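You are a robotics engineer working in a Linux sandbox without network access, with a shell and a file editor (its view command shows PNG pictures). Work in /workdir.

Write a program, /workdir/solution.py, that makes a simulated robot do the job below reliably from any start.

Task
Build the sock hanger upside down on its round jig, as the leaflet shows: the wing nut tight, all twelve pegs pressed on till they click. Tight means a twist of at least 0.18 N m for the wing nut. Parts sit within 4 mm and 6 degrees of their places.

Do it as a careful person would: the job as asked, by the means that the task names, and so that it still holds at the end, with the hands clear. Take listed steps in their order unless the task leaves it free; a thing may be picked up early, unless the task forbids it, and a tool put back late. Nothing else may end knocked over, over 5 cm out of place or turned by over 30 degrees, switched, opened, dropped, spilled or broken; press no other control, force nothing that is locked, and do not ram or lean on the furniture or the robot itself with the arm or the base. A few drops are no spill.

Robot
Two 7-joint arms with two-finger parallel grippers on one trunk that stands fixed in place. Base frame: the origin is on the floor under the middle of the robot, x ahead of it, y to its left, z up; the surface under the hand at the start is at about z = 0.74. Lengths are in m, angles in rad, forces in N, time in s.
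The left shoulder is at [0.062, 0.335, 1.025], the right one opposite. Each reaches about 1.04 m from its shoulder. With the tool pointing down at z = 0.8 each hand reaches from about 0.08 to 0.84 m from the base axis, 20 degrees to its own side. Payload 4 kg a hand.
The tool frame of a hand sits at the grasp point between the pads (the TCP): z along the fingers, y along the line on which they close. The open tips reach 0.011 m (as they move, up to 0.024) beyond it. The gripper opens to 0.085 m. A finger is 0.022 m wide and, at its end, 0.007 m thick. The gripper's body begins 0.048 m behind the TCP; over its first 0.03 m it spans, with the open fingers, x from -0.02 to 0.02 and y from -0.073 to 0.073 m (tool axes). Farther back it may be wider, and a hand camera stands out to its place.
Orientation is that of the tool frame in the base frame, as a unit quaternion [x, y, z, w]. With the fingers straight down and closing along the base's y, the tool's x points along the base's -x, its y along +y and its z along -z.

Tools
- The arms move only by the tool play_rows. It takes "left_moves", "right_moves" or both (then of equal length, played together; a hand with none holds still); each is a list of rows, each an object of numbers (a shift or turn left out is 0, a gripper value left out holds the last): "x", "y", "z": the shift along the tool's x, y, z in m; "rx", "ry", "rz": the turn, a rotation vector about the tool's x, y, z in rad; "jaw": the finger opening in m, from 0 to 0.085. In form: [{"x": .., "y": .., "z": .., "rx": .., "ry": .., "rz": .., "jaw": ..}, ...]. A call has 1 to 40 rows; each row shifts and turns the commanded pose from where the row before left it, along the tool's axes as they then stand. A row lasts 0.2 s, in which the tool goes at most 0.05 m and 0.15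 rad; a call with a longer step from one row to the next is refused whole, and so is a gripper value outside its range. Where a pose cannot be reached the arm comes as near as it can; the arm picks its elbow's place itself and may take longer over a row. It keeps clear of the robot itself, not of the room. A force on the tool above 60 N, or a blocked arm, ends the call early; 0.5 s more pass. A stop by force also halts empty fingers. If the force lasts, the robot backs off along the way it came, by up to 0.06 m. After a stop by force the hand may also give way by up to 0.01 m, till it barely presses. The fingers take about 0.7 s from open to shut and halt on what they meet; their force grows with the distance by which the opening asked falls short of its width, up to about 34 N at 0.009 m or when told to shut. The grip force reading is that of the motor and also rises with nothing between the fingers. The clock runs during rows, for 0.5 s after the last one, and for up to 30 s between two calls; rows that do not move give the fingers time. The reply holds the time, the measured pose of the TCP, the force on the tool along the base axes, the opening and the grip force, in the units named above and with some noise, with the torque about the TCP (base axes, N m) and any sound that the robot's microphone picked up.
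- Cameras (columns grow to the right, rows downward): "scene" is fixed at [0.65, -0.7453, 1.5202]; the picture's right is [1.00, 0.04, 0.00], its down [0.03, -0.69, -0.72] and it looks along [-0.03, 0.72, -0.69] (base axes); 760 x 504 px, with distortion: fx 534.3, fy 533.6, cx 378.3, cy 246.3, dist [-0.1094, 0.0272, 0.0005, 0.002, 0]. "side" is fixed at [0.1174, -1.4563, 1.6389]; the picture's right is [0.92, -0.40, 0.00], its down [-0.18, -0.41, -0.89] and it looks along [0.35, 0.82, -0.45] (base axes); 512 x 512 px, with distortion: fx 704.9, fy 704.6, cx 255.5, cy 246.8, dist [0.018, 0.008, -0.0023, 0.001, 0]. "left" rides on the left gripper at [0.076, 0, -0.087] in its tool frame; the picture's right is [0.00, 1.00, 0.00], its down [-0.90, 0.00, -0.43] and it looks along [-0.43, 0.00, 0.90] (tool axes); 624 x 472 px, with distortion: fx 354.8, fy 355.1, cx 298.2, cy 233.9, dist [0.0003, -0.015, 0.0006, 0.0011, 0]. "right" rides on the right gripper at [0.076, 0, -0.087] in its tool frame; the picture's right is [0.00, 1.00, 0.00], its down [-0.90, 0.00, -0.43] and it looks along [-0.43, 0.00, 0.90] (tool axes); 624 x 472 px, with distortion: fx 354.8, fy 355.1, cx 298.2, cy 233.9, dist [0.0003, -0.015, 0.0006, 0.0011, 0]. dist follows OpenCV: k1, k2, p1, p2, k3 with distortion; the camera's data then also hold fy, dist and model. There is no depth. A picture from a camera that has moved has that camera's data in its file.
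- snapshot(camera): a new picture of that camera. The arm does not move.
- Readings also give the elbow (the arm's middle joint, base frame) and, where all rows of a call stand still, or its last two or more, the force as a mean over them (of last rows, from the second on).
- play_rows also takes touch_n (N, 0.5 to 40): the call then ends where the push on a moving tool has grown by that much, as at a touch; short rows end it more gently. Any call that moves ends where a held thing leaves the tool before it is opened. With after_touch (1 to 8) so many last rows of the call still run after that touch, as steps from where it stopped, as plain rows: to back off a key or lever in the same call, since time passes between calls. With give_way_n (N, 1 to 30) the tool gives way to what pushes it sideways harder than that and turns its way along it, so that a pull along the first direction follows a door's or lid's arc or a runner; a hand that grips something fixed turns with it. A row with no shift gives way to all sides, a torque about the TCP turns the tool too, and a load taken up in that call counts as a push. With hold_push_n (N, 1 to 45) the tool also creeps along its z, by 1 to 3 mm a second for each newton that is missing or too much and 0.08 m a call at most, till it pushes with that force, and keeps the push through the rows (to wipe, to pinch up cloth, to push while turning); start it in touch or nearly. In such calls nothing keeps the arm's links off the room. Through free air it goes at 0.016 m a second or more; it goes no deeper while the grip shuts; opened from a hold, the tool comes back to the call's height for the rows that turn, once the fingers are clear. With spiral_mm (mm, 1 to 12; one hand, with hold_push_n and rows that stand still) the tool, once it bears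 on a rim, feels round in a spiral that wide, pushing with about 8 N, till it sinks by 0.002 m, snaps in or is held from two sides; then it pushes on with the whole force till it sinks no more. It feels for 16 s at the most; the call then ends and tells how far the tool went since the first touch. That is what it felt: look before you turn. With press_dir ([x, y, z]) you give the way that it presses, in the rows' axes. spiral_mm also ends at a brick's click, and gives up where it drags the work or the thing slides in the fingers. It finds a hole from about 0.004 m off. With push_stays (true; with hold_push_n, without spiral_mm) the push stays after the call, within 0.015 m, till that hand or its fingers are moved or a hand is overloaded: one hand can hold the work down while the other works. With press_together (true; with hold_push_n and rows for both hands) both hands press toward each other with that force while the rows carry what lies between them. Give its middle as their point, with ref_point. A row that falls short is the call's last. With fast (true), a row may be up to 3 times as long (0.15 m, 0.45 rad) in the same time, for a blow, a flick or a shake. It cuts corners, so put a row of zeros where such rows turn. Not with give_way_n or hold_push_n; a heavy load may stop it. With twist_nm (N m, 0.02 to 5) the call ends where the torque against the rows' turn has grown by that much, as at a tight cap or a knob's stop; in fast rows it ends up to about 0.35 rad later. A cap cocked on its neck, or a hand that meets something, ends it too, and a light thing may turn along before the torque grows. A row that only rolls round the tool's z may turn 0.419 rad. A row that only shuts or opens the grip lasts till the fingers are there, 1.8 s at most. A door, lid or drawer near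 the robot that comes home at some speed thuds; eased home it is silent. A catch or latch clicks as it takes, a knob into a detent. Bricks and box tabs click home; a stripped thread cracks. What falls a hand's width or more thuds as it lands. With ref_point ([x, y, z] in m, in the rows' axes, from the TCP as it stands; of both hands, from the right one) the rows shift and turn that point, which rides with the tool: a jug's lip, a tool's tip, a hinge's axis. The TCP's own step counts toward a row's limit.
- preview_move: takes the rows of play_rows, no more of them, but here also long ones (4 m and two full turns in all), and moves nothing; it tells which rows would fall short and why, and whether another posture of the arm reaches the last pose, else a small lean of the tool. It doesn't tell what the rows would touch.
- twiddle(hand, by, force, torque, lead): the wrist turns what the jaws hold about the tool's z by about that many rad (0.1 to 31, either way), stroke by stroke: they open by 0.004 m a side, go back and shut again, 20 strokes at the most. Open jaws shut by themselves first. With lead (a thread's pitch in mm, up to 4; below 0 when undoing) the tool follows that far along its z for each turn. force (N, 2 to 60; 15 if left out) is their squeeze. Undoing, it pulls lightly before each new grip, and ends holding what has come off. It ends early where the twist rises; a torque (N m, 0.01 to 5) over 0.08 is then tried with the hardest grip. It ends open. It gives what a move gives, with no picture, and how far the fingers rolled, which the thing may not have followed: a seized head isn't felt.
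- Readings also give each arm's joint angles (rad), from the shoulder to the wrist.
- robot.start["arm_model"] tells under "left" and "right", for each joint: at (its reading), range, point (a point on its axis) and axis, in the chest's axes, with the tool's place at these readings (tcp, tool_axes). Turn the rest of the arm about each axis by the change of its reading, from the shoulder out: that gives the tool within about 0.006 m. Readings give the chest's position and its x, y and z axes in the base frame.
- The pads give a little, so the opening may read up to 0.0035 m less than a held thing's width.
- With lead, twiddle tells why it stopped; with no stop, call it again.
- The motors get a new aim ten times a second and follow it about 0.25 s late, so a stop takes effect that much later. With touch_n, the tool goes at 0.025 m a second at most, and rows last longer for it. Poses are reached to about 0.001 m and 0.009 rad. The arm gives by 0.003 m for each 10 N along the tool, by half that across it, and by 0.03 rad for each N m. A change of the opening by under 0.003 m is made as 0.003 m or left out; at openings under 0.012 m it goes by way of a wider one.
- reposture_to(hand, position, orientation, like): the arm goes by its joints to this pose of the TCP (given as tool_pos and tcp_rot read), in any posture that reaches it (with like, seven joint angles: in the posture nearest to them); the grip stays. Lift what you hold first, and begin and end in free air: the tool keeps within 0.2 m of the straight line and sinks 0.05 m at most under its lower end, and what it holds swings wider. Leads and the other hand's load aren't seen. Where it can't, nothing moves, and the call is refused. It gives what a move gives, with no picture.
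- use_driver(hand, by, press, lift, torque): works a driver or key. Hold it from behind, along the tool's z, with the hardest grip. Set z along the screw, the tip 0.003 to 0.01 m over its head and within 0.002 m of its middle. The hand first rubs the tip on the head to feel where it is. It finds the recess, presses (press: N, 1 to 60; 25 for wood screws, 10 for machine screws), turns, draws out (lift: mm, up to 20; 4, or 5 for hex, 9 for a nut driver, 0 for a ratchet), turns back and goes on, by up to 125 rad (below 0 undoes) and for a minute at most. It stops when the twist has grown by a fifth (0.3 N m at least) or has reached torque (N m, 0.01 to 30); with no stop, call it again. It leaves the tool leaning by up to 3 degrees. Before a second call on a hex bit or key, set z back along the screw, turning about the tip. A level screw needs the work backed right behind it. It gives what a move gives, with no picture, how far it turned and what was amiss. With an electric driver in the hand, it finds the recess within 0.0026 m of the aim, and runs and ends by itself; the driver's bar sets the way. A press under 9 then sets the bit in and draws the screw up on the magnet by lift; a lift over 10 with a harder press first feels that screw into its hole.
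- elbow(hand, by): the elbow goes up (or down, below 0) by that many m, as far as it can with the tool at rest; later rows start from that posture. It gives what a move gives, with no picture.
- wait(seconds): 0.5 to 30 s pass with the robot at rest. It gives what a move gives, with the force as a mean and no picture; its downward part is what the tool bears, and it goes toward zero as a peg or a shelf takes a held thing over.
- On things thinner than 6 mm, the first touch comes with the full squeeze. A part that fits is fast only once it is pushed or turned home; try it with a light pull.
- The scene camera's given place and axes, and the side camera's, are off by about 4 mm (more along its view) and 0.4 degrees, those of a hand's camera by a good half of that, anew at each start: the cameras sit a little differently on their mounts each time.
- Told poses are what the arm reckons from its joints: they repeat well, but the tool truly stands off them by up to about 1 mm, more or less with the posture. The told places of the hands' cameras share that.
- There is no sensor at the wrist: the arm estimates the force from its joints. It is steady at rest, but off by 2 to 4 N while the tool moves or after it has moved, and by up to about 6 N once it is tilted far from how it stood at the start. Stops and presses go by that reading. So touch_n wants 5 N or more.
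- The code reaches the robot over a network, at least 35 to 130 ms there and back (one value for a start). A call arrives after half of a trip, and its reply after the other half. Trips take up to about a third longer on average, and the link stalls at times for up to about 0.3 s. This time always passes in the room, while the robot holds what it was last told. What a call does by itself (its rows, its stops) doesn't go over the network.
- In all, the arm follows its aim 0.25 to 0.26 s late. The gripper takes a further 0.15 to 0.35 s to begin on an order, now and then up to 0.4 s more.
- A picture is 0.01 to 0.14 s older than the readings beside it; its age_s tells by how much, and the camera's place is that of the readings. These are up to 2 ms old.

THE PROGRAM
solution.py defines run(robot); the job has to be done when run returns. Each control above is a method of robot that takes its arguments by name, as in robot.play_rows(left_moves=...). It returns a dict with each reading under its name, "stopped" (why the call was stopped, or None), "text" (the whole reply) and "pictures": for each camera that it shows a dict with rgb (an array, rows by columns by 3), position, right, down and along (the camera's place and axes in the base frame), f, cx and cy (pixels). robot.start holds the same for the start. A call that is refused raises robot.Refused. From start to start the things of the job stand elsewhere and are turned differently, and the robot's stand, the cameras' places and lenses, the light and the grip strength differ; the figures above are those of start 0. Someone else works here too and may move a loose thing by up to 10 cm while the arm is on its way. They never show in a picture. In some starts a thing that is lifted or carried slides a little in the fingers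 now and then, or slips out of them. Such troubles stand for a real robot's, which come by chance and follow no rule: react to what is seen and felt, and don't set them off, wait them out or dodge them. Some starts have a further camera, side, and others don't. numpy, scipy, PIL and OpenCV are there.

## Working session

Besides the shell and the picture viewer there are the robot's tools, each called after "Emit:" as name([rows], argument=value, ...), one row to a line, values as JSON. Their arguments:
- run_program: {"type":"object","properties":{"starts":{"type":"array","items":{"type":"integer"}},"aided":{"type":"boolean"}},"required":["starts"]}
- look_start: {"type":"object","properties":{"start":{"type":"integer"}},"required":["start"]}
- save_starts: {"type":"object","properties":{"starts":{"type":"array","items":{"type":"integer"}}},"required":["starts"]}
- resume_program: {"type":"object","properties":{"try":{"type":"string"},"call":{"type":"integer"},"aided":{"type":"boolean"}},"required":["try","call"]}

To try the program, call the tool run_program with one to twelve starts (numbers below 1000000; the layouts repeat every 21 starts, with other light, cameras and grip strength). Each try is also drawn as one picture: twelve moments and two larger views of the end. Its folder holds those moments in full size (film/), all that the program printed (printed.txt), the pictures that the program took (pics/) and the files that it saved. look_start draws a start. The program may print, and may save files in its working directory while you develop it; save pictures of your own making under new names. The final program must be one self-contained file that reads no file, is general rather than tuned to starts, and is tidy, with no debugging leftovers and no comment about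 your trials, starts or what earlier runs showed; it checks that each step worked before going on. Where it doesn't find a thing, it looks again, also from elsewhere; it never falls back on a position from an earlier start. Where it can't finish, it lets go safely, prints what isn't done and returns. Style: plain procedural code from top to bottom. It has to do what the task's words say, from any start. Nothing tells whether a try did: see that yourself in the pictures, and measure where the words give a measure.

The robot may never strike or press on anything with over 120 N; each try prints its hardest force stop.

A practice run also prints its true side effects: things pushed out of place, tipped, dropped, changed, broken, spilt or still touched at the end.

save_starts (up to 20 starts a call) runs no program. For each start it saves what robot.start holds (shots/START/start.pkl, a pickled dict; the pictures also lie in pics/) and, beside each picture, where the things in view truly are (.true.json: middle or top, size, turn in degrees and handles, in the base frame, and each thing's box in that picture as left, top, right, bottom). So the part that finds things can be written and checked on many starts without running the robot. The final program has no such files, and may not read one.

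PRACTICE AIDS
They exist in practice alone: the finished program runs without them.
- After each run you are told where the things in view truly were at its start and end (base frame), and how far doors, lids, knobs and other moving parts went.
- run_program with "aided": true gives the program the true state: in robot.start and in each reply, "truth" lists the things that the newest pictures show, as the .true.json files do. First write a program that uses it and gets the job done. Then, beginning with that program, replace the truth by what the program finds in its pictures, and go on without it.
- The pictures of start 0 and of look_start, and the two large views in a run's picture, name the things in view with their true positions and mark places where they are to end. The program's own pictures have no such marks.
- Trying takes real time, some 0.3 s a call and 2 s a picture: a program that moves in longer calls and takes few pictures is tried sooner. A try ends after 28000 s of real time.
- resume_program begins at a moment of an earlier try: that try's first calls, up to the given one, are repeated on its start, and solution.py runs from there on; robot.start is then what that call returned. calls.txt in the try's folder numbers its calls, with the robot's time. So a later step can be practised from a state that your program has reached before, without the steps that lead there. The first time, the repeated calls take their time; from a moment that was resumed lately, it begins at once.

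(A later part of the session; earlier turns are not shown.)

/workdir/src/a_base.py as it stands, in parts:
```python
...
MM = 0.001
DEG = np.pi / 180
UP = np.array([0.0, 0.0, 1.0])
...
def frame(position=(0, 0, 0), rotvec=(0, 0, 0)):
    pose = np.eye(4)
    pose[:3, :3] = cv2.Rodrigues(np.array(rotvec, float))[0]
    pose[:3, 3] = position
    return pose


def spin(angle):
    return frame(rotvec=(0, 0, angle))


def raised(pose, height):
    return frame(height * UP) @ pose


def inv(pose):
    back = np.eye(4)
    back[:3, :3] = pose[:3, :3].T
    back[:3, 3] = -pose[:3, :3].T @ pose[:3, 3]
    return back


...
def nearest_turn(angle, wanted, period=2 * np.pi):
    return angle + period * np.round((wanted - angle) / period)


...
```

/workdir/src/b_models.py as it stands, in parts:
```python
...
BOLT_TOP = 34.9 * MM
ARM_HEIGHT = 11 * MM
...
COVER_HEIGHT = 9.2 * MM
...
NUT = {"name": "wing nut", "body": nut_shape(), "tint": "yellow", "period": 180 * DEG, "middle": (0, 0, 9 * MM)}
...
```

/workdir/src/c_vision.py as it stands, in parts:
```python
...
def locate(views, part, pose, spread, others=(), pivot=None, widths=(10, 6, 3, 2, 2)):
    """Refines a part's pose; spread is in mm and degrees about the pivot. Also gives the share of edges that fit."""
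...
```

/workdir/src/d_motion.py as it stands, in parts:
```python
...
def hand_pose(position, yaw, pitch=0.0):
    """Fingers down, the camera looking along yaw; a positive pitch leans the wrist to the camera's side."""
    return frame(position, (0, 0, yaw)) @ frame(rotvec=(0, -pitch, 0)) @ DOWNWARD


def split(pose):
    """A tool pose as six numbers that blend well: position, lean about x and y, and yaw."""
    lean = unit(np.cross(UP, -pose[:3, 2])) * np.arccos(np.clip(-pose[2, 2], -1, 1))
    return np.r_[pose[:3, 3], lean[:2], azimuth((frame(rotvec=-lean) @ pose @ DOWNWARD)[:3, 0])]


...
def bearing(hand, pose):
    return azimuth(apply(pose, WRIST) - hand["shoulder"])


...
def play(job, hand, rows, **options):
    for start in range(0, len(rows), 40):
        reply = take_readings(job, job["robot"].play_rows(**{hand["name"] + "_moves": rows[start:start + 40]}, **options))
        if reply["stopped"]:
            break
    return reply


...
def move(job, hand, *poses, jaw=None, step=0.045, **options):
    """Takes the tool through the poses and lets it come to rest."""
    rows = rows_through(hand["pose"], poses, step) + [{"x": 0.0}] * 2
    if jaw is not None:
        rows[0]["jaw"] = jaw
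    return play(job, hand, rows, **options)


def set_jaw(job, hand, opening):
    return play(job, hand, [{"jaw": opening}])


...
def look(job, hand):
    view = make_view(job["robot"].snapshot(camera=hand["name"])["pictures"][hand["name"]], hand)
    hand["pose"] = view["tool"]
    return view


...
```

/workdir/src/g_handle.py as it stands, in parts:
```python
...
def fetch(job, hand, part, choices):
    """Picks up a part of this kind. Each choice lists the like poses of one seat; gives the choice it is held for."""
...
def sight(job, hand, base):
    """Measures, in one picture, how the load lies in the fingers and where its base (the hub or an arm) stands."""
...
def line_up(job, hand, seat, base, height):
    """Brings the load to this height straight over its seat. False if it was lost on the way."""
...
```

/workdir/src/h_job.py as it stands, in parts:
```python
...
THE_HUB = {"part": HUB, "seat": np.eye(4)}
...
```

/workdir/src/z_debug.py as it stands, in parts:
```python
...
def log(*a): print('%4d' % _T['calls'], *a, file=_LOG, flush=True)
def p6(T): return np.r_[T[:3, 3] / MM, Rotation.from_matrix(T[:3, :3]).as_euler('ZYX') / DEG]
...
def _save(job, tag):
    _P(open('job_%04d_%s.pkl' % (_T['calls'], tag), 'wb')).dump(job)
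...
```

```bash
cd /workdir && cat src/e_find.py src/f_plan.py
```

```text
# ---------------------------------------------------------------- finding things

ON_FLOOR = (3, 3, 0.4, 0.15, 0.15, 5)
GOOD_FIT = 0.55


def find_hub(job, hand):
    """Finds the hub, and from it and the open pads how this hand's camera really sits."""
    floor = job["table"] + JIG_HEIGHT
    guesses = [job["hub"][:2, 3]] * 2 if "hub" in job else []
    for x, y in guesses + [(0.68, 0), (0.62, 0.15), (0.62, -0.15), (0.78, 0), (0.55, 0)]:
        places = [job["hub"]] if guesses else likely_places(
            look_from(job, hand, np.array([x, y, floor]), 0.3), HUB_DISC, np.eye(4), floor, [])
        guesses = guesses[1:]
        if not places:
            continue
        views = [look_from(job, hand, places[0][:3, 3], 0.17, swing * DEG) for swing in (-50, 50)]
        hub, share = max((locate(views[:1], HUB, places[0] @ spin(turn * DEG), (4, 4, 8, 0.2, 0.2, 6), widths=(20, 10, 5, 2))
                          for turn in range(0, 60, 12)), key=lambda result: result[1])

        def frames(x):
            return [frame(six[:3] * MM, six[3:] * DEG) for six in x.reshape(-1, 6)]

        def poses_for(x):
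            shift, mount, *slack = frames(x)
            return ([view["tool"] @ inv(error @ mount) @ inv(view["tool"]) @ hub @ shift for view, error in zip(views, slack)]
                    + [view["tool"] @ inv(mount) for view in views])

        sights = [(view, HUB, [(view["fingers"], view["tool"], False)]) for view in views] + [(view, PADS, []) for view in views]
        spread = np.r_[3, 3, 3, 0.1, 0.1, 3, 2.5, 2.5, 2.5, 0.3, 0.3, 0.3, [0.3, 0.3, 0.3, 0.1, 0.1, 0.05] * 2]
        x, shares = fit(sights, poses_for, spread, (28, 18, 10, 5, 3, 2, 2))
        if shares.min() > GOOD_FIT:
            shift, hand["mount error"], *_ = frames(x)
            job["hub"] = hub @ shift
            job["table"] = job["hub"][2, 3] - JIG_HEIGHT
            job["ceiling"] = job["hub"][2, 3] + BOLT_TOP + 0.008
            return
    raise Stuck("the hub was not found")


def built_bodies(job, besides=None):
    return [(thing["part"]["body"], job["hub"] @ thing["seat"]) for thing in job["built"] if thing is not besides]


def note_things(job, part, found):
    """Adds finds to the loose things; of two that overlap, the one that fits its picture better stays."""
    for pose, share in sorted(found, key=lambda result: -result[1]):
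        middle = apply(pose, part["middle"])
        in_zone = middle[0] > 0.42 and length(middle[:2]) < 1.0
        if share < (0.4 if part is PEG else 0.6) or not in_zone:
            continue
        if any(gap_between(part["body"], pose, body, place) < -2 * MM for body, place in built_bodies(job)):
            continue
        rivals = [thing for thing in job["loose"] if thing["part"] is part
                  and gap_between(part["body"], pose, part["body"], thing["pose"]) < -MM]
        if all(share > thing["share"] for thing in rivals):
            job["loose"] = [thing for thing in job["loose"] if not any(thing is rival for rival in rivals)]
            job["loose"].append({"part": part, "pose": pose, "share": share})


def survey(job, hand, parts, swing=0.0):
    """Looks the hand's side of the table over afresh for these kinds of part."""
    job["loose"] = [thing for thing in job["loose"] if not any(thing["part"] is part for part in parts)]
    side = np.sign(hand["shoulder"][1])
    for ahead, aside in ((-0.08, 0.28), (0.13, 0.26)):
        target = job["hub"][:3, 3] + (ahead, side * aside, -JIG_HEIGHT)
        view = look_from(job, hand, target, 0.34, swing, -16 * DEG if ahead < 0 else -24 * DEG)
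        for part in parts:
            floor = job["table"] + BOARD_HEIGHT * (part is PEG)
            note_things(job, part, search(view, part, np.eye(4), floor, [(JIG, job["hub"])]))
    if not job["board"]:
        job["board"] = [(BOARD_PATCH, thing["pose"]) for thing in job["loose"] if thing["part"] is PEG]


def look_again(job, hand, thing):
    """Refines a loose thing's pose from where the hand stands. False, and it is forgotten, if it is not there."""
    others = [(JIG, job["hub"], False)]
    others += [(other["part"]["body"], other["pose"], other["part"] is thing["part"])
               for other in job["loose"] if other is not thing]
    thing["pose"], thing["share"] = locate([look(job, hand)], thing["part"], thing["pose"], ON_FLOOR, others)
    if thing["share"] < 0.45:
        forget(job, thing)
    return thing["share"] >= 0.45


def forget(job, thing):
    job["loose"] = [other for other in job["loose"] if other is not thing]


# ---------------------------------------------------------------- choosing grasps

STANDOFF = 0.05


def grasp_at(point, lowest, width, opening, yaw, pitch):
    """A way to hold a part: the pads meet it at this point and end at the height lowest (mm, in the part's frame)."""
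    aside = 3.5 * np.clip(pitch / 15, -1, 1) * (point[2] - lowest < 8)
    depth = (point[2] - lowest - (8.5 - abs(aside)) * abs(np.sin(pitch * DEG))) / np.cos(pitch * DEG)
    contact = np.array([aside * MM, 0, tip_length(width) - depth * MM])
    return {"grasp": hand_pose(np.array(point) * MM, yaw * DEG, pitch * DEG) @ frame(-contact),
            "contact": contact, "width": width, "opening": opening}


def fitting_grasps(part):
    """The grasps by which a part can be put in its place, the best first."""
    if part is ARM:
        return [grasp_at((48, 0, 6), 2, 0.0128, opening, 0, pitch) for opening in (0.032, 0.022) for pitch in (-5, 5, 15, 20)]
    if part is COVER:
        return [grasp_at((0, 0, 5), 1.5, 0.053, 0.072, yaw, pitch) for pitch in (-10, -20, -28) for yaw in range(0, 360, 15)]
    if part is NUT:
        return [grasp_at((0, 0, 10), 1.5, 0.0175, 0.036, yaw, 0) for yaw in (0, 180)]
    return [grasp_at((0, 0, 56), 43, 0.0114, 0.028, yaw, pitch) for pitch in (-15, -25, -32, -38) for yaw in (0, 180)]


def shifting_grasps(part):
    """Further grasps, which only serve to move a part to where it is easier to take."""
    if part is ARM:
        return ([grasp_at((84, 0, 6), 2, 0.0128, 0.028, yaw, pitch) for pitch in (-5, -20) for yaw in (0, 180)]
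                + [grasp_at((STUDS[0] / MM, 0, 17), 11.7, 0.0056, 0.022, yaw, pitch)
                   for pitch in (-15, -22, -30, -36) for yaw in range(0, 360, 15)])
    if part is NUT:
        return [grasp_at((0, 0, 10), 1.5, 0.0175, 0.036, yaw, pitch) for pitch in (-15, -25, -35) for yaw in (0, 180)]
    return []


def is_clear(job, body, poses, besides, margin):
    """Whether the body keeps this far from all that is known, except one loose thing, in each of the poses."""
    things = [(JIG, job["hub"]), (HUB["body"], job["hub"])] + built_bodies(job) + job["board"]
    things += [(thing["part"]["body"], thing["pose"]) for thing in job["loose"] if thing is not besides]
    return all(gap_between(body, pose, other, place, margin) >= margin for pose in poses for other, place in things)


def reaches(job, hand, tool, load, limit):
    return max(stretch(hand, tool), stretch(hand, raised(tool, carry_lift(job, tool, load)))) < limit


def way_out(job, hand, thing, pose, hold, limit, margin=3 * MM):
    """The poses by which the hand lifts a thing that lies at this pose, or None if it cannot take it so."""
    part, tool = thing["part"], pose @ hold["grasp"]
    if not reaches(job, hand, tool, dict(hold, part=part), limit):
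        return None
    ready = tool @ frame((0, 0, -STANDOFF))
    way_in = [tool] + blend(tool, ready, step=0.015) + blend(ready, raised(ready, carry_lift(job, ready, None)), step=0.02)
    if not is_clear(job, hand_shape(hold["opening"]), way_in, thing, margin):
        return None
    outward = unit((tool[:3, 3] - job["hub"][:3, 3]) * (1, 1, 0))
    for slide in (0, 0.02, 0.04, 0.07):
        low = [raised(tool, 3 * MM), frame(slide * outward) @ raised(tool, 3 * MM)]
        high = raised(low[1], carry_lift(job, low[1], dict(hold, part=part)))
        path = blend(*low, step=0.01) + blend(low[1], high, step=0.01)
        if (is_clear(job, part["body"], [step @ inv(hold["grasp"]) for step in path[2:]], thing, 2 * MM if slide else 3 * MM)
                and is_clear(job, hand_shape(hold["width"]), path[::2], thing, 2 * MM)):
            return low + [within_reach(hand, high)]
    return None


def seats_in_reach(job, hand, load, seats, limit):
    return [seat for seat in seats if reaches(job, hand, job["hub"] @ seat @ load["grasp"], load, limit)]


def plan_fitting(job, hand, thing, pose, seats, margin=3 * MM):
    """A grasp by which the thing, lying at this pose, can go straight to one of the seats."""
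    part = thing["part"]
    limit = FULL_REACH if part is NUT else EASY_REACH
    for hold in fitting_grasps(part):
        if seats_in_reach(job, hand, dict(hold, part=part), seats, limit) and way_out(job, hand, thing, pose, hold, EASY_REACH, margin):
            return hold
    return None


def free_spots(job, hand, thing, seats, near):
    """Roomy poses on the table beside the jig, nearest first, from which the thing could go to one of the seats."""
    part, side = thing["part"], np.sign(hand["shoulder"][1])
    middles = [job["hub"][:3, 3] + (x, side * y, -JIG_HEIGHT)
               for x in np.arange(-0.1, 0.15, 0.02) for y in np.arange(0.17, 0.38, 0.025) if np.hypot(x, y) > 0.21]
    for middle in sorted(middles, key=lambda point: length((point - near)[:2])):
        for turn in (0,) if part is COVER else (0, 30, -30, 60, -60, 90, -90, 135, -135, 180):
            spot = frame(middle) @ spin(azimuth(thing["pose"][:3, 0]) + turn * DEG) @ frame(-np.array(part["middle"]) * (1, 1, 0))
            if is_clear(job, part["body"], [spot], thing, 0.015) and plan_fitting(job, hand, thing, spot, seats, 0.01):
                yield spot


def plan_shift(job, hand, thing, seats):
    """A grasp and a free spot by which a thing that is awkwardly placed can be moved."""
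    holds = [hold for hold in fitting_grasps(thing["part"]) + shifting_grasps(thing["part"])
             if way_out(job, hand, thing, thing["pose"], hold, EASY_REACH)]
    handy = np.array([job["hub"][0, 3] + 0.02, hand["shoulder"][1], 0])
    for spot in free_spots(job, hand, thing, seats, handy) if holds else ():
        for hold in holds:
            if way_out(job, hand, thing, spot, hold, EASY_REACH, 0.01):
                return hold, spot
    return None, None
```

```bash
cd /workdir && cat src/g_handle.py src/h_job.py src/z_debug.py build.py off.py ov.py
```

```text
# ---------------------------------------------------------------- taking and carrying parts

FIRMLY_HELD = (0.8, 0.4, 0.4, 0.5, 0.4, 0.5)
SLID = (4, 0.5, 4, 1, 8, 1)
TOUCH = 14
AT_BASE = (1.2, 1.2, 0.8, 0.1, 0.1, 0.7)


def still_holds(job, hand):
    """Whether the load is still between the fingers; if not, the hand opens and counts as empty."""
    if hand["load"] and abs(hand["opening"] - hand["load"]["width"]) > 3 * MM:
        let_go(job, hand)
    return bool(hand["load"])


def let_go(job, hand):
    set_jaw(job, hand, hand["load"]["opening"])
    hand["load"] = None
    move(job, hand, within_reach(hand, hand["pose"] @ frame((0, 0, -0.03))))


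def close_on(job, hand, thing, hold):
    """Looks at the thing from close by, goes down round it and grips it. Gives the way out, or None if it failed."""
    travel(job, hand, thing["pose"] @ hold["grasp"] @ frame((0, 0, -STANDOFF)), jaw=hold["opening"])
    path = look_again(job, hand, thing) and way_out(job, hand, thing, thing["pose"], hold, FULL_REACH, 2 * MM)
    if not path:
        return None
    forget(job, thing)
    tool = thing["pose"] @ hold["grasp"]
    hand["load"] = dict(hold, part=thing["part"])
    move(job, hand, tool @ frame((0, 0, -0.035)))
    move(job, hand, tool @ frame((0, 0, -0.004)), touch_n=TOUCH)
    if length(hand["pose"][:3, 3] - tool[:3, 3]) > 7 * MM:
        let_go(job, hand)
        return None
    move(job, hand, tool)
    slack = (inv(tool) @ hand["pose"])[:3, 3] * (1, 0, 1)
    hand["load"]["grasp"] = hold["grasp"] @ frame(slack)
    set_jaw(job, hand, 0.0)
    return path if still_holds(job, hand) else None


def shift(job, hand, thing, hold, spot):
    """Moves a thing to a free spot, just above the table where nothing is in the way."""
    path = close_on(job, hand, thing, hold)
    if not path:
        return
    goal = raised(spot @ hold["grasp"], 3 * MM)
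    low = blend(path[1], goal, step=0.01)
    if (is_clear(job, thing["part"]["body"], [pose @ inv(hold["grasp"]) for pose in low], thing, 3 * MM)
            and is_clear(job, hand_shape(hold["width"]), low, thing, 3 * MM)):
        move(job, hand, *path[:2], goal, step=0.02)
    else:
        move(job, hand, *path)
        if still_holds(job, hand):
            travel(job, hand, raised(goal, 0.015))
    if still_holds(job, hand):
        move(job, hand, spot @ hold["grasp"], touch_n=TOUCH)
    if still_holds(job, hand):
        let_go(job, hand)
        job["loose"].append(dict(thing, pose=spot))


def fetch(job, hand, part, choices):
    """Picks up a part of this kind. Each choice lists the like poses of one seat; gives the choice it is held for."""
    surveys = 0
    for _ in range(14):
        things = sorted((thing for thing in job["loose"] if thing["part"] is part),
                        key=lambda thing: length(apply(thing["pose"], part["middle"]) - hand["shoulder"]))
        plans = ((thing, seats, plan_fitting(job, hand, thing, thing["pose"], seats)) for thing in things for seats in choices)
        thing, seats, hold = next((plan for plan in plans if plan[2]), (None, None, None))
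        if hold:
            path = close_on(job, hand, thing, hold)
            if path:
                move(job, hand, *path, step=0.025)
                if still_holds(job, hand):
                    return seats
            continue
        plans = ((thing, *plan_shift(job, hand, thing, choices[0])) for thing in things)
        thing, hold, spot = next((plan for plan in plans if plan[1]), (None, None, None))
        if hold:
            shift(job, hand, thing, hold, spot)
        elif surveys < 3:
            survey(job, hand, [part], (0, 60 * DEG, -60 * DEG)[surveys])
            surveys += 1
        else:
            break
    raise Stuck(f"no further {part['name']} was found where it can be picked up")


def sight(job, hand, base):
    """Measures, in one picture, how the load lies in the fingers and where its base (the hub or an arm) stands."""
    view, load = look(job, hand), hand["load"]
    held, pivot = view["tool"] @ inv(load["grasp"]), view["tool"] @ frame(load["contact"])
    slid, slid_share = locate([view], load["part"], held, SLID, pivot=pivot, widths=(30, 16, 8, 4, 2, 2))
    held, share = locate([view], load["part"], held, FIRMLY_HELD, pivot=pivot, widths=(6, 3, 2, 2))
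    if slid_share > share + 0.15:
        held, share = slid, slid_share
    if share > 0.4:
        load["grasp"] = inv(held) @ view["tool"]
    others = [(load["part"]["body"], held, False)] + [(body, pose, False) for body, pose in built_bodies(job, base)]
    pose, base_share = locate([view], base["part"], job["hub"] @ base["seat"], AT_BASE, others, widths=(6, 3, 2, 2))
    if base_share > 0.4:
        job["hub"] = pose @ inv(base["seat"])
    return share > 0.4


def line_up(job, hand, seat, base, height):
    """Brings the load to this height straight over its seat. False if it was lost on the way."""
    def goal():
        return raised(job["hub"] @ seat, height) @ hand["load"]["grasp"]

    travel(job, hand, raised(goal(), max(0.01, carry_lift(job, goal(), hand["load"]))))
    for _ in range(2):
        if not still_holds(job, hand):
            return False
        sight(job, hand, base)
        move(job, hand, raised(goal(), hand["pose"][2, 3] - goal()[2, 3]), goal(), step=0.015)
    return still_holds(job, hand)


# ---------------------------------------------------------------- the steps of the leaflet

THE_HUB = {"part": HUB, "seat": np.eye(4)}


def off_seat(job, hand, seat):
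    """How the load stands off its seat: the shift of its origin in the base frame, and the angle."""
    held, wanted = hand["pose"] @ inv(hand["load"]["grasp"]), job["hub"] @ seat
    return held[:3, 3] - wanted[:3, 3], length(rotvec_of(inv(wanted) @ held))


def lower_into(job, hand, seat, height):
    """Lowers the load over a pin or the bolt till it rests in its seat, and lets go there."""
    for _ in range(4):
        if not line_up(job, hand, seat, THE_HUB, height):
            return False
        move(job, hand, raised(job["hub"] @ seat, -MM) @ hand["load"]["grasp"], touch_n=TOUCH)
        if not still_holds(job, hand):
            return False
        sight(job, hand, THE_HUB)
        shift, angle = off_seat(job, hand, seat)
        if shift[2] < 4 * MM and length(shift[:2]) < 2.5 * MM and angle < 6 * DEG:
            part = hand["load"]["part"]
            let_go(job, hand)
            others = [(body, pose, False) for body, pose in built_bodies(job)]
            view = look(job, hand)
            locate([view], HUB, job["hub"], AT_BASE, others + [(part["body"], job["hub"] @ seat, False)])
            locate([view], part, job["hub"] @ seat, (1, 1, 1, 0.5, 0.5, 3), others)
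            return True
    raise Stuck(f"the {hand['load']['part']['name']} does not go into its seat")


def fit_arms(job, hand):
    survey(job, hand, [ARM])
    choices = [[spin(k * 60 * DEG) @ frame((PIN_RADIUS, 0, 0))] for k in range(6)]
    choices.sort(key=lambda seats: -length(apply(job["hub"] @ seats[0], ARM["middle"]) - hand["shoulder"]))
    for _ in range(12):
        seats = fetch(job, hand, ARM, choices)
        if lower_into(job, hand, seats[0], ARM_HEIGHT + 4 * MM):
            job["built"].append({"part": ARM, "seat": seats[0]})
            choices = [other for other in choices if other is not seats]
        if not choices:
            return
    raise Stuck("the arms kept getting lost")


def fit_cover(job, hand):
    seats = [frame(ARM_HEIGHT * UP) @ spin(k * 30 * DEG) for k in range(12)]
    fetch(job, hand, COVER, [seats])
    seat = min(seats, key=lambda seat: stretch(hand, job["hub"] @ seat @ hand["load"]["grasp"]))
    if lower_into(job, hand, seat, BOLT_TOP - ARM_HEIGHT + 4 * MM):
        job["built"].append({"part": COVER, "seat": seat})


def new_job(robot):
    job = {"robot": robot, "table": 0.74, "ceiling": 0.9, "loose": [], "built": [], "board": []}
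    for name in ("left", "right"):
        model = robot.start["arm_model"][name]
        job[name] = {"name": name, "load": None, "mount error": np.eye(4),
                     "shoulder": np.array(robot.start["chest position"]) + np.array(model["point"][0]) * (1, 1, 0),
                     "roll sense": -np.sign(np.dot(model["axis"][6], model["tool_axes"][2]))}
    take_readings(job, robot.start)
    return job


def run(robot):
    job = new_job(robot)
    left, right = job["left"], job["right"]
    park(job, left)
    find_hub(job, right)
    park(job, right)
    find_hub(job, left)
    fit_arms(job, left)
    park(job, left)
    survey(job, right, [PEG, COVER, NUT])
    fit_cover(job, right)
    park(job, right)


# ================================================================ debug only
import pickle, sys, io, time as _time, traceback, base64
np.set_printoptions(precision=1, suppress=True, linewidth=200)
_LOG = open('log.txt', 'w'); _T = {'views': [], 'fits': [], 'calls': 0, 'depth': 0}
def log(*a): print('%4d' % _T['calls'], *a, file=_LOG, flush=True)
def p6(T): return np.r_[T[:3, 3] / MM, Rotation.from_matrix(T[:3, :3]).as_euler('ZYX') / DEG]
def t6(T): return p6(T @ DOWNWARD) * [1, 1, 1, 1, -1, 1]
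_CONST = {k: v for k, v in list(globals().items()) if isinstance(v, dict) and k.isupper() and not k.startswith('_')}
_CONST.update({k + '.body': v['body'] for k, v in list(_CONST.items()) if 'body' in v})
class _P(pickle.Pickler):
    def persistent_id(self, o):
        if isinstance(o, _Proxy): return 'robot'
        if isinstance(o, dict):
            for k, v in _CONST.items():
                if v is o: return k
def _load(f, robot=None):
    class U(pickle.Unpickler):
        def persistent_load(self, k): return robot if k == 'robot' else _CONST[k]
    return U(f).load()
class _Proxy:
    def __init__(s, r): s._r = r; s.start = r.start; s.Refused = r.Refused
    def __getattr__(s, n):
        f = getattr(s._r, n)
        def g(**k):
            _T['calls'] += 1; r = f(**k); _T['last'] = r
            if n not in ('snapshot', 'preview_move'):
                hs = [h for h in ('left', 'right') if h + '_moves' in k or k.get('hand') == h] or ['right']; h = hs[0]
                known = ('time', 'chest', 'left_', 'right_', 'stopped')
                extra = [l for l in r['text'].split('\n') if not l.startswith(known) and 'joints allow' not in l]
                T = frame(r[h + '_tool_pos'], Rotation.from_quat(r[h + '_tcp_rot']).as_rotvec())
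                log('   ', n[:4], h[0], len(k.get(h + '_moves', [])), t6(T), 'F', r[h + '_force'], 'Mz', r[h + '_moment'][2], 'w %.1f' % (r[h + '_opening'] / MM), 'j7', r[h + '_joint angles'][6],
                    't', r['time'], {a: b for a, b in k.items() if 'moves' not in a} or '', r['stopped'] or '', extra or '')
            return r
        return g
_make_view = make_view
def make_view(picture, hand):
    v = _make_view(picture, hand); v['id'] = len(_T['views'])
    _T['views'].append((dict(picture), hand['mount error'], hand['opening'], _T['calls'])); return v
_locate = locate
def locate(views, part, pose, spread, others=(), pivot=None, **k):
    out, share = _locate(views, part, pose, spread, others, pivot, **k)
    if not _T['depth']:
        _T['fits'].append(dict(views=[v['id'] for v in views], part=part, pose=pose, spread=spread, others=others, pivot=pivot, k=k, out=out, share=share))
        ref = pivot if pivot is not None else frame(pose[:3, 3])
        log('  fit#%d v%d' % (len(_T['fits']) - 1, views[0]['id']), part['name'], 'held' if pivot is not None else '', p6(out), 'd', p6(inv(ref) @ out @ inv(pose) @ ref), 'share %.2f' % share)
    return out, share
def _wrap(name, quiet=False, after=None):
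    if name not in globals(): return
    f = globals()[name]
    def g(*a, **k):
        if not quiet: log('>', name, *[x.get('name') or x.get('part', {}).get('name', '') for x in a if isinstance(x, dict) and 'robot' not in x])
        _T['depth'] += quiet
        try: r = f(*a, **k)
        finally: _T['depth'] -= quiet
        if after: after(r, *a)
        return r
    globals()[name] = g
def _save(job, tag):
    _P(open('job_%04d_%s.pkl' % (_T['calls'], tag), 'wb')).dump(job)
def _loose(job): return [(t['part']['name'][0], *np.round(p6(t['pose'])[[0, 1, 3]]).astype(int).tolist(), round(float(t['share']), 2)) for t in job['loose']]
_wrap('search', True)
_wrap('find_hub', True, lambda r, job, hand: (log('hub', p6(job['hub']), 'mount', p6(hand['mount error'])), _save(job, 'hub')))
_wrap('survey', False, lambda r, job, *a: log('loose', _loose(job)))
_wrap('fetch', False, lambda r, job, *a: _save(job, 'fetch'))
for _n in ('close_on', 'shift', 'line_up', 'let_go', 'drag', 'press_home', 'stand_up'): _wrap(_n)
for _n in ('fit_arms', 'fit_cover', 'fit_nut', 'fit_pegs'): _wrap(_n, False, lambda r, job, *a, n=_n: _save(job, n))
_run = run
def _finish():
    _P(open('trace.pkl', 'wb')).dump({'views': _T['views'], 'fits': _T['fits']})
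def _resume(robot, blob, calls):
    job = _load(io.BytesIO(base64.b64decode(blob)), robot); _T['calls'] = calls
    if 'left_tool_pos' in robot.start: take_readings(job, robot.start)
    return job
def run(robot):
    try: (_body if '_body' in globals() else _run)(_Proxy(robot))
    except Exception: log(traceback.format_exc()); print(traceback.format_exc()[-600:])
    finally: _finish()
"""build.py [final] | [job.pkl body.py]"""
import sys,glob,base64,re
src=''.join(open(f).read() for f in sorted(glob.glob('/workdir/src/[a-y]_*.py')))
a=sys.argv[1:]
if a!=['final']:
    src+=open('/workdir/src/z_debug.py').read()
    if a:
        f=glob.glob(a[0])[0]; n=int(re.search(r'job_(\d+)',f).group(1)); print('resume at call',n)
        body=''.join('    '+l for l in open(a[1]))
        src+=f"\ndef _body(robot):\n    job=_resume(robot,{base64.b64encode(open(f,'rb').read())!r},{n}); left,right=job['left'],job['right']\n{body}\n"
open('/workdir/solution.py','w').write(src)
compile(src,'solution.py','exec')
import sys,glob,pickle,time,json
import numpy as np
np.set_printoptions(precision=2,suppress=True,linewidth=170)
for f in sorted(glob.glob('/workdir/src/[a-y]_*.py')): exec(compile(open(f).read(),f,'exec'))
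from tools_view import shots,sheet,load
def overlay(view,items,s=2,pad=20,size=None,whole=False):
    L=[visible_edges(view,p,pose,[(view['fingers'],view['tool'],False)]*(p is not PADS)+list(o))['where'] for p,pose,o in items]
    raw=view['raw']; P=np.concatenate(L+[np.zeros((0,2))])
    if whole or not len(P): x0,y0,x1,y1=0,0,raw.shape[1],raw.shape[0]
    else: x0,y0=np.maximum(P.min(0)-pad,0).astype(int); x1,y1=np.minimum(P.max(0)+pad,raw.shape[1::-1]).astype(int)
    if size: s=size/max(x1-x0,y1-y0)
    im=cv2.resize(raw[y0:y1,x0:x1],None,fx=s,fy=s,interpolation=cv2.INTER_CUBIC)
    for pts,col in zip(L,[(0,255,0),(255,0,255),(0,255,255),(255,255,0)]*20):
        for p in pts: cv2.circle(im,tuple(np.round(((p-[x0,y0]+0.5)*s-0.5)*16).astype(int)),13,col,-1,cv2.LINE_AA,4)
    return im
def mkv(c,err=np.eye(4)):
    v=make_view(c,{'mount error':err,'opening':c['w']}); v['raw']=c['rgb']; return v
def p6(T): return np.r_[T[:3,3]/MM,Rotation.from_matrix(T[:3,:3]).as_euler('ZYX')/DEG]
_CONST={k:v for k,v in list(globals().items()) if isinstance(v,dict) and k.isupper()}
_CONST.update({k+'.body':v['body'] for k,v in list(_CONST.items()) if 'body' in v})
def unp(f):
    class U(pickle.Unpickler):
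        def persistent_load(self,k): return None if k=='robot' else _CONST.get(k)
    return U(open(f,'rb')).load()
def trace(run): return unp(glob.glob(f'/workdir/runs/{run}*/trace.pkl')[0])
def tview(T,i):
    c,err,w,_=T['views'][i]; v=make_view(c,{'mount error':err,'opening':w}); v['raw']=c['rgb']; return v
# ov.py run size id... ; id = fit numbers joined by + ; vN = whole view
exec(open('/workdir/off.py').read())
T=trace(sys.argv[1]); size=int(sys.argv[2]); ims=[]
for a in sys.argv[3:]:
    if a[0]=='v': ims.append(overlay(tview(T,int(a[1:])),[],size=size,whole=True)); continue
    F=[T['fits'][int(i)] for i in a.split('+')]
    ims.append(overlay(tview(T,F[0]['views'][0]),[(f['part'],f['out'],f['others']) for f in F],size=size))
sheet(ims,min(len(ims),max(1,1900//size)),'/workdir/tmp/a.png')
```

View /workdir/start0/pics/000_scene.png

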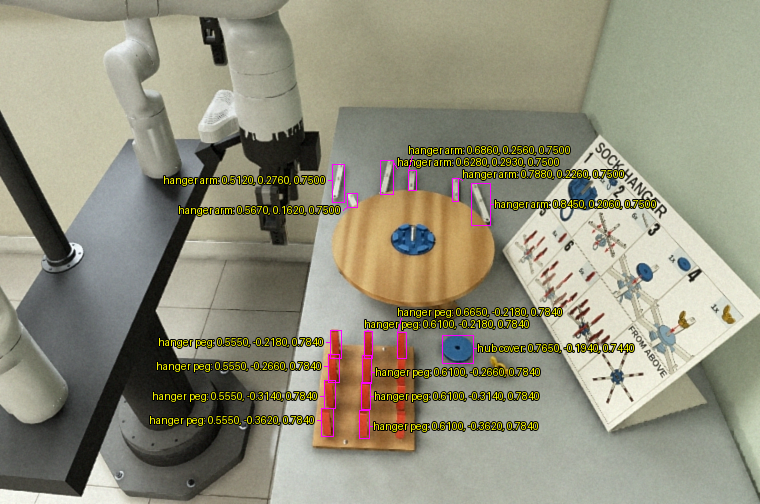

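```bash
cd /workdir && ls runs/008_start0 runs/008_start0/film && tail -45 runs/008_start0/log.txt | cut -c1-260 && cat shots/0/*scene*.true.json 2>/dev/null | head -c 3000; ls shots/0 shots/0/*
```

```text
runs/008_start0:
calls.txt
film
film.png
job_0007_hub.pkl
job_0012_hub.pkl
job_0023_fetch.pkl
job_0040_fetch.pkl
job_0057_fetch.pkl
job_0074_fetch.pkl
job_0101_fetch.pkl
job_0128_fetch.pkl
job_0138_fit_arms.pkl
job_0150_fetch.pkl
job_0160_fit_cover.pkl
log.txt
pics
printed.txt
solution.py
trace.pkl

runs/008_start0/film:
00_0s.png
01_21s.png
02_42s.png
03_66s.png
04_88s.png
05_104s.png
06_118s.png
07_144s.png
08_174s.png
09_210s.png
10_245s.png
11_276s.png
 133     play l 4 [624.5  34.9 865.3 150.3  -4.6   0.7] F [0.0, 3.5, 0.3] Mz -0.08 w 12.8 j7 0.108 t 230.7   
 134     play l 3 [625.3  35.4 849.4 150.2  -4.3   0.2] F [-1.7, 1.0, 2.4] Mz -0.2 w 12.8 j7 0.122 t 232.3 {'touch_n': 14}  
 135   fit#69 v37 arm held [668.8  11.6 823.  150.4  -0.8   0.2] d [ 0.2 -0.  -1.4  0.1 -0.6 -0.2] share 0.84
 135   fit#70 v37 arm held [668.7  11.7 822.  150.4  -0.3   0.1] d [-0.  -0.  -0.1  0.1 -0.1 -0.1] share 0.83
 135   fit#71 v37 hub  [686.5   0.9 822.6  30.3   0.1  -0.2] d [ 0.1  0.  -0.4 -0.1 -0.  -0.1] share 0.68
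 135 > let_go left
 136     play l 1 [625.6  35.  848.7 150.2  -4.3   0.2] F [0.3, 1.6, 0.8] Mz -0.2 w 32.0 j7 0.122 t 233.7   
 137     play l 3 [623.6  37.  878.6 150.2  -4.7   0.2] F [0.7, 1.2, 1.2] Mz -0.14 w 32.0 j7 0.119 t 235.1   
 138   fit#72 v38 hub  [686.3   0.5 823.   30.5   0.2  -0.2] d [-0.2 -0.4  0.3  0.2  0.  -0. ] share 0.71
 138   fit#73 v38 arm  [668.7  11.  821.9 150.    0.4   0.3] d [ 0.4 -0.3 -0.6 -0.3 -0.2 -0.2] share 0.76
 139     play l 16 [ 420.8  395.5 1056.3 -179.9    0.3   -0.2] F [1.8, 1.2, 0.5] Mz -0.08 w 85.1 j7 0.239 t 239.1   
 139 > survey right
 140     play r 9 [ 545.8 -284.6  975.6 -174.4  -15.9   -0. ] F [-1.7, -1.1, 0.2] Mz 0.11 w 85.1 j7 -0.075 t 241.5   
 142     play r 9 [ 723.1 -268.9  965.  -175.1  -24.1   -0. ] F [-1.9, 0.4, -0.2] Mz 0.05 w 85.1 j7 -0.098 t 245.1   
 143 loose [('p', 556, -362, 89, 0.88), ('p', 611, -362, -91, 0.87), ('p', 556, -314, 89, 0.86), ('p', 611, -219, 90, 0.86), ('p', 666, -266, 89, 0.85), ('p', 666, -362, -91, 0.84), ('p', 611, -266, 90, 0.82), ('p', 666, -314, -91, 0.81), ('p', 666, -218, 86, 
 143 > fit_cover right
 143 > fetch right cover
 143 > close_on right cover 
 144     play r 16 [ 759.1 -186.1  811.7  119.4  -10.     0. ] F [-1.0, -0.4, 1.0] Mz -0.01 w 72.4 j7 -1.304 t 250.3   
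 145   fit#74 v41 cover  [ 764.8 -194.5  740.     1.     0.     0. ] d [-0.1 -0.3  0.   1.9  0.   0. ] share 0.70
 146     play r 3 [ 760.6 -187.8  797.6  121.    -9.9    0.1] F [-1.5, 0.1, -0.2] Mz 0.06 w 72.4 j7 -1.279 t 251.8   
 147     play r 3 [ 764.3 -193.7  767.3  121.    -9.9    0.1] F [-0.7, 0.1, 0.5] Mz 0.05 w 72.4 j7 -1.276 t 254.0 {'touch_n': 14}  
 148     play r 3 [ 764.4 -193.5  763.4  121.    -9.9    0.1] F [-0.2, 0.8, 0.7] Mz 0.07 w 72.4 j7 -1.278 t 255.2   
 149     play r 1 [ 764.5 -193.4  763.7  120.9  -10.    -0.1] F [-0.5, 0.7, 3.0] Mz 0.06 w 52.7 j7 -1.276 t 257.1   
 150     play r 10 [ 764.5 -193.7  891.6  120.9  -10.    -0.1] F [-0.7, 0.6, 0.0] Mz 0.0 w 52.7 j7 -1.25 t 259.7   
 150 > line_up right hub
 151     play r 17 [ 684.9    0.2  894.3 -149.3   -9.8    0.6] F [-2.2, -0.5, 0.3] Mz 0.08 w 52.7 j7 -0.002 t 263.7   
 152   fit#75 v42 cover held [686.4   0.5 871.1  90.6   0.5  -1.2] d [-0.3 -0.1 -0.3 -0.1  1.  -0.3] share 0.70
 152   fit#76 v42 cover held [686.3   0.4 870.9  90.6   0.6  -0.3] d [-0.3 -0.  -0.1  0.   0.1 -0. ] share 0.73
 152   fit#77 v42 hub  [687.    1.4 822.9  30.7   0.1  -0.2] d [ 0.5  0.5  0.3  0.4 -0.  -0. ] share 0.58
 153     play r 4 [ 686.1    0.9  885.  -149.4   -9.6   -0.1] F [-0.9, -1.2, 0.9] Mz 0.04 w 52.7 j7 0.002 t 265.3   
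 154   fit#78 v43 cover held [687.2   1.6 862.2  90.6   0.2  -0.5] d [ 0.2 -0.1 -0.3 -0.1  0.6 -0.4] share 0.75
 154   fit#79 v43 cover held [687.1   1.6 861.9  90.6   0.3   0.1] d [ 0.1 -0.1 -0.  -0.   0.1 -0.2] share 0.71
 154   fit#80 v43 hub  [687.1   1.5 822.8  30.7   0.1  -0.2] d [ 0.1  0.  -0.1  0.  -0.  -0. ] share 0.56
 155     play r 4 [ 686.     1.   885.  -149.4   -9.6   -0.1] F [-0.9, -1.2, 0.8] Mz 0.05 w 52.7 j7 0.002 t 266.9   
 156     play r 3 [ 686.     1.2  857.5 -149.4   -9.6    0. ] F [-0.9, -0.4, 2.8] Mz 0.06 w 52.7 j7 -0.002 t 269.1 {'touch_n': 14}  
 157   fit#81 v44 cover held [688.5   2.5 839.8  90.7   0.8   0.7] d [ 2.2  0.1 -5.4 -0.1 -0.8 -0.1] share 0.40
 157   fit#82 v44 cover held [687.6   2.  834.2  90.6   0.2  -0.1] d [ 0.1  0.  -0.   0.   0.1  0. ] share 0.56
 157   fit#83 v44 hub  [686.9   1.2 822.6  30.5   0.1  -0.3] d [-0.2 -0.3 -0.2 -0.2 -0.1 -0. ] share 0.48
 157 > let_go right
 158     play r 1 [ 686.2    1.5  855.8 -149.4   -9.6    0. ] F [0.4, -0.3, 1.0] Mz 0.05 w 72.0 j7 -0.002 t 270.4   
 159     play r 3 [ 681.8   -0.8  885.5 -149.4   -9.6    0. ] F [-1.2, -0.7, 1.8] Mz 0.1 w 72.0 j7 0.0 t 271.6   
 160   fit#84 v45 hub  [687.    1.5 822.5  30.4   0.1  -0.3] d [ 0.1  0.3 -0.1 -0.1 -0.  -0. ] share 0.66
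 160   fit#85 v45 cover  [687.5   2.  834.3  89.5   0.3   0. ] d [ 0.5  0.8  0.7 -1.   0.1 -0. ] share 0.55
 161     play r 17 [ 420.6 -397.4 1054.7 -179.5   -0.    -0.1] F [-0.6, -1.2, 0.8] Mz 0.09 w 84.8 j7 0.208 t 275.9   
shots/0/start.pkl

shots/0:
pics
start.pkl

shots/0/pics:
000_left.json
000_left.png
000_left.true.json
000_right.json
000_right.png
000_right.true.json
000_scene.json
000_scene.png
000_scene.true.json
000_side.json
000_side.png
000_side.true.json
```

```bash
cd /workdir && cat > tmp/b1.py <<'E'
hand=right
NUT_SEAT=ARM_HEIGHT+COVER_HEIGHT
seats=[frame(NUT_SEAT*UP)@spin(k*15*DEG) for k in range(24)]
fetch(job,hand,NUT,[seats])
want=bearing(hand,hand_pose(job['hub'][:3,3],0))+np.pi+90*DEG
def err(seat):
    y=split(job['hub']@seat@hand['load']['grasp'])[5]; return abs(nearest_turn(y,want)-want)
seat=min(seats,key=err)
line_up(job,hand,seat,THE_HUB,BOLT_TOP-NUT_SEAT+4*MM)
job['seat']=seat
_save(job,'overbolt')
move(job,hand,raised(job['hub']@seat,0.004)@hand['load']['grasp'],touch_n=10)
log('nut at',p6(inv(job['hub'])@hand['pose']@inv(hand['load']['grasp'])))
sight(job,hand,THE_HUB)
_save(job,'onbolt')
for k in range(4):
    for j in range(2):
        play(job,hand,[{'rz':np.pi/8}]*4+[{'x':0.0}]*2,hold_push_n=6,twist_nm=0.3)
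        log('nut at',p6(inv(job['hub'])@hand['pose']@inv(hand['load']['grasp'])))
    log(_T['last']['text'])
    if k==0:
        move(job,hand,raised(hand['pose'],0.004))
        move(job,hand,raised(hand['pose'],-0.004))
    set_jaw(job,hand,0.056)
    v=look(job,hand)
    locate([v],NUT,hand['pose']@inv(hand['load']['grasp']),(1,1,3,1,1,10))
    play(job,hand,[{'rz':-np.pi/8}]*8+[{'x':0.0}]*2)
    set_jaw(job,hand,0.0)
_save(job,'turned')
E
python build.py 'runs/008*/job_0160_fit_cover.pkl' tmp/b1.py; sed -n 158,163p runs/008_start0/calls.txt | cut -c1-150
```

```text
resume at call 160
158 270.4 s play_rows
159 271.6 s play_rows
160 271.8 s snapshot
161 275.9 s play_rows
```

Emit:
resume_program(try="008_start0", call=160)

```text
start 0: the program ran to its end; ended at 377 s after 50 calls; force stops 0; side effects: sd nut is still touched; picture: runs/009_start0/film.png
truly, at the start (base frame, m): hanger arm middle [0.512, 0.276, 0.75], turned 88.0 degrees; hanger arm middle [0.567, 0.162, 0.75], turned 110.0 degrees; hanger arm middle [0.628, 0.293, 0.75], turned 83.0 degrees; hanger arm middle [0.686, 0.256, 0.75], turned 86.0 degrees; hanger arm middle [0.845, 0.206, 0.75], turned 98.0 degrees; hanger arm middle [0.788, 0.226, 0.75], turned 87.0 degrees; hub cover middle [0.765, -0.194, 0.744], turned -100.0 degrees; hanger peg middle [0.555, -0.218, 0.784], turned -90.0 degrees; hanger peg middle [0.555, -0.266, 0.784], turned -90.0 degrees; hanger peg middle [0.555, -0.314, 0.784], turned -90.0 degrees; hanger peg middle [0.555, -0.362, 0.784], turned -90.0 degrees; hanger peg middle [0.61, -0.218, 0.784], turned -90.0 degrees; hanger peg middle [0.61, -0.266, 0.784], turned -90.0 degrees; hanger peg middle [0.61, -0.314, 0.784], turned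 -90.0 degrees; hanger peg middle [0.61, -0.362, 0.784], turned -90.0 degrees; hanger peg middle [0.665, -0.218, 0.784], turned -90.0 degrees
truly, at the end (base frame, m): hanger arm middle [0.755, -0.042, 0.832], turned -31.0 degrees; hanger arm middle [0.687, 0.083, 0.832], turned 89.0 degrees; hanger arm middle [0.757, 0.04, 0.832], turned 29.0 degrees; hanger arm middle [0.612, -0.037, 0.832], turned -153.0 degrees; hanger arm middle [0.617, 0.046, 0.832], turned 147.0 degrees; hanger arm middle [0.684, -0.082, 0.832], turned -90.0 degrees; hub cover middle [0.686, 0.001, 0.838], turned -17.0 degrees; hanger peg middle [0.555, -0.218, 0.784], turned -90.0 degrees; hanger peg middle [0.555, -0.266, 0.784], turned -90.0 degrees; hanger peg middle [0.555, -0.314, 0.784], turned -90.0 degrees; hanger peg middle [0.555, -0.362, 0.784], turned -90.0 degrees; hanger peg middle [0.61, -0.218, 0.784], turned -90.0 degrees; hanger peg middle [0.61, -0.266, 0.784], turned -90.0 degrees; hanger peg middle [0.61, -0.314, 0.784], turned -90.0 degrees; hanger peg middle [0.61, -0.362, 0.784], turned -90.0 degrees; hanger peg middle [0.665, -0.218, 0.784], turned -90.0 degrees
```

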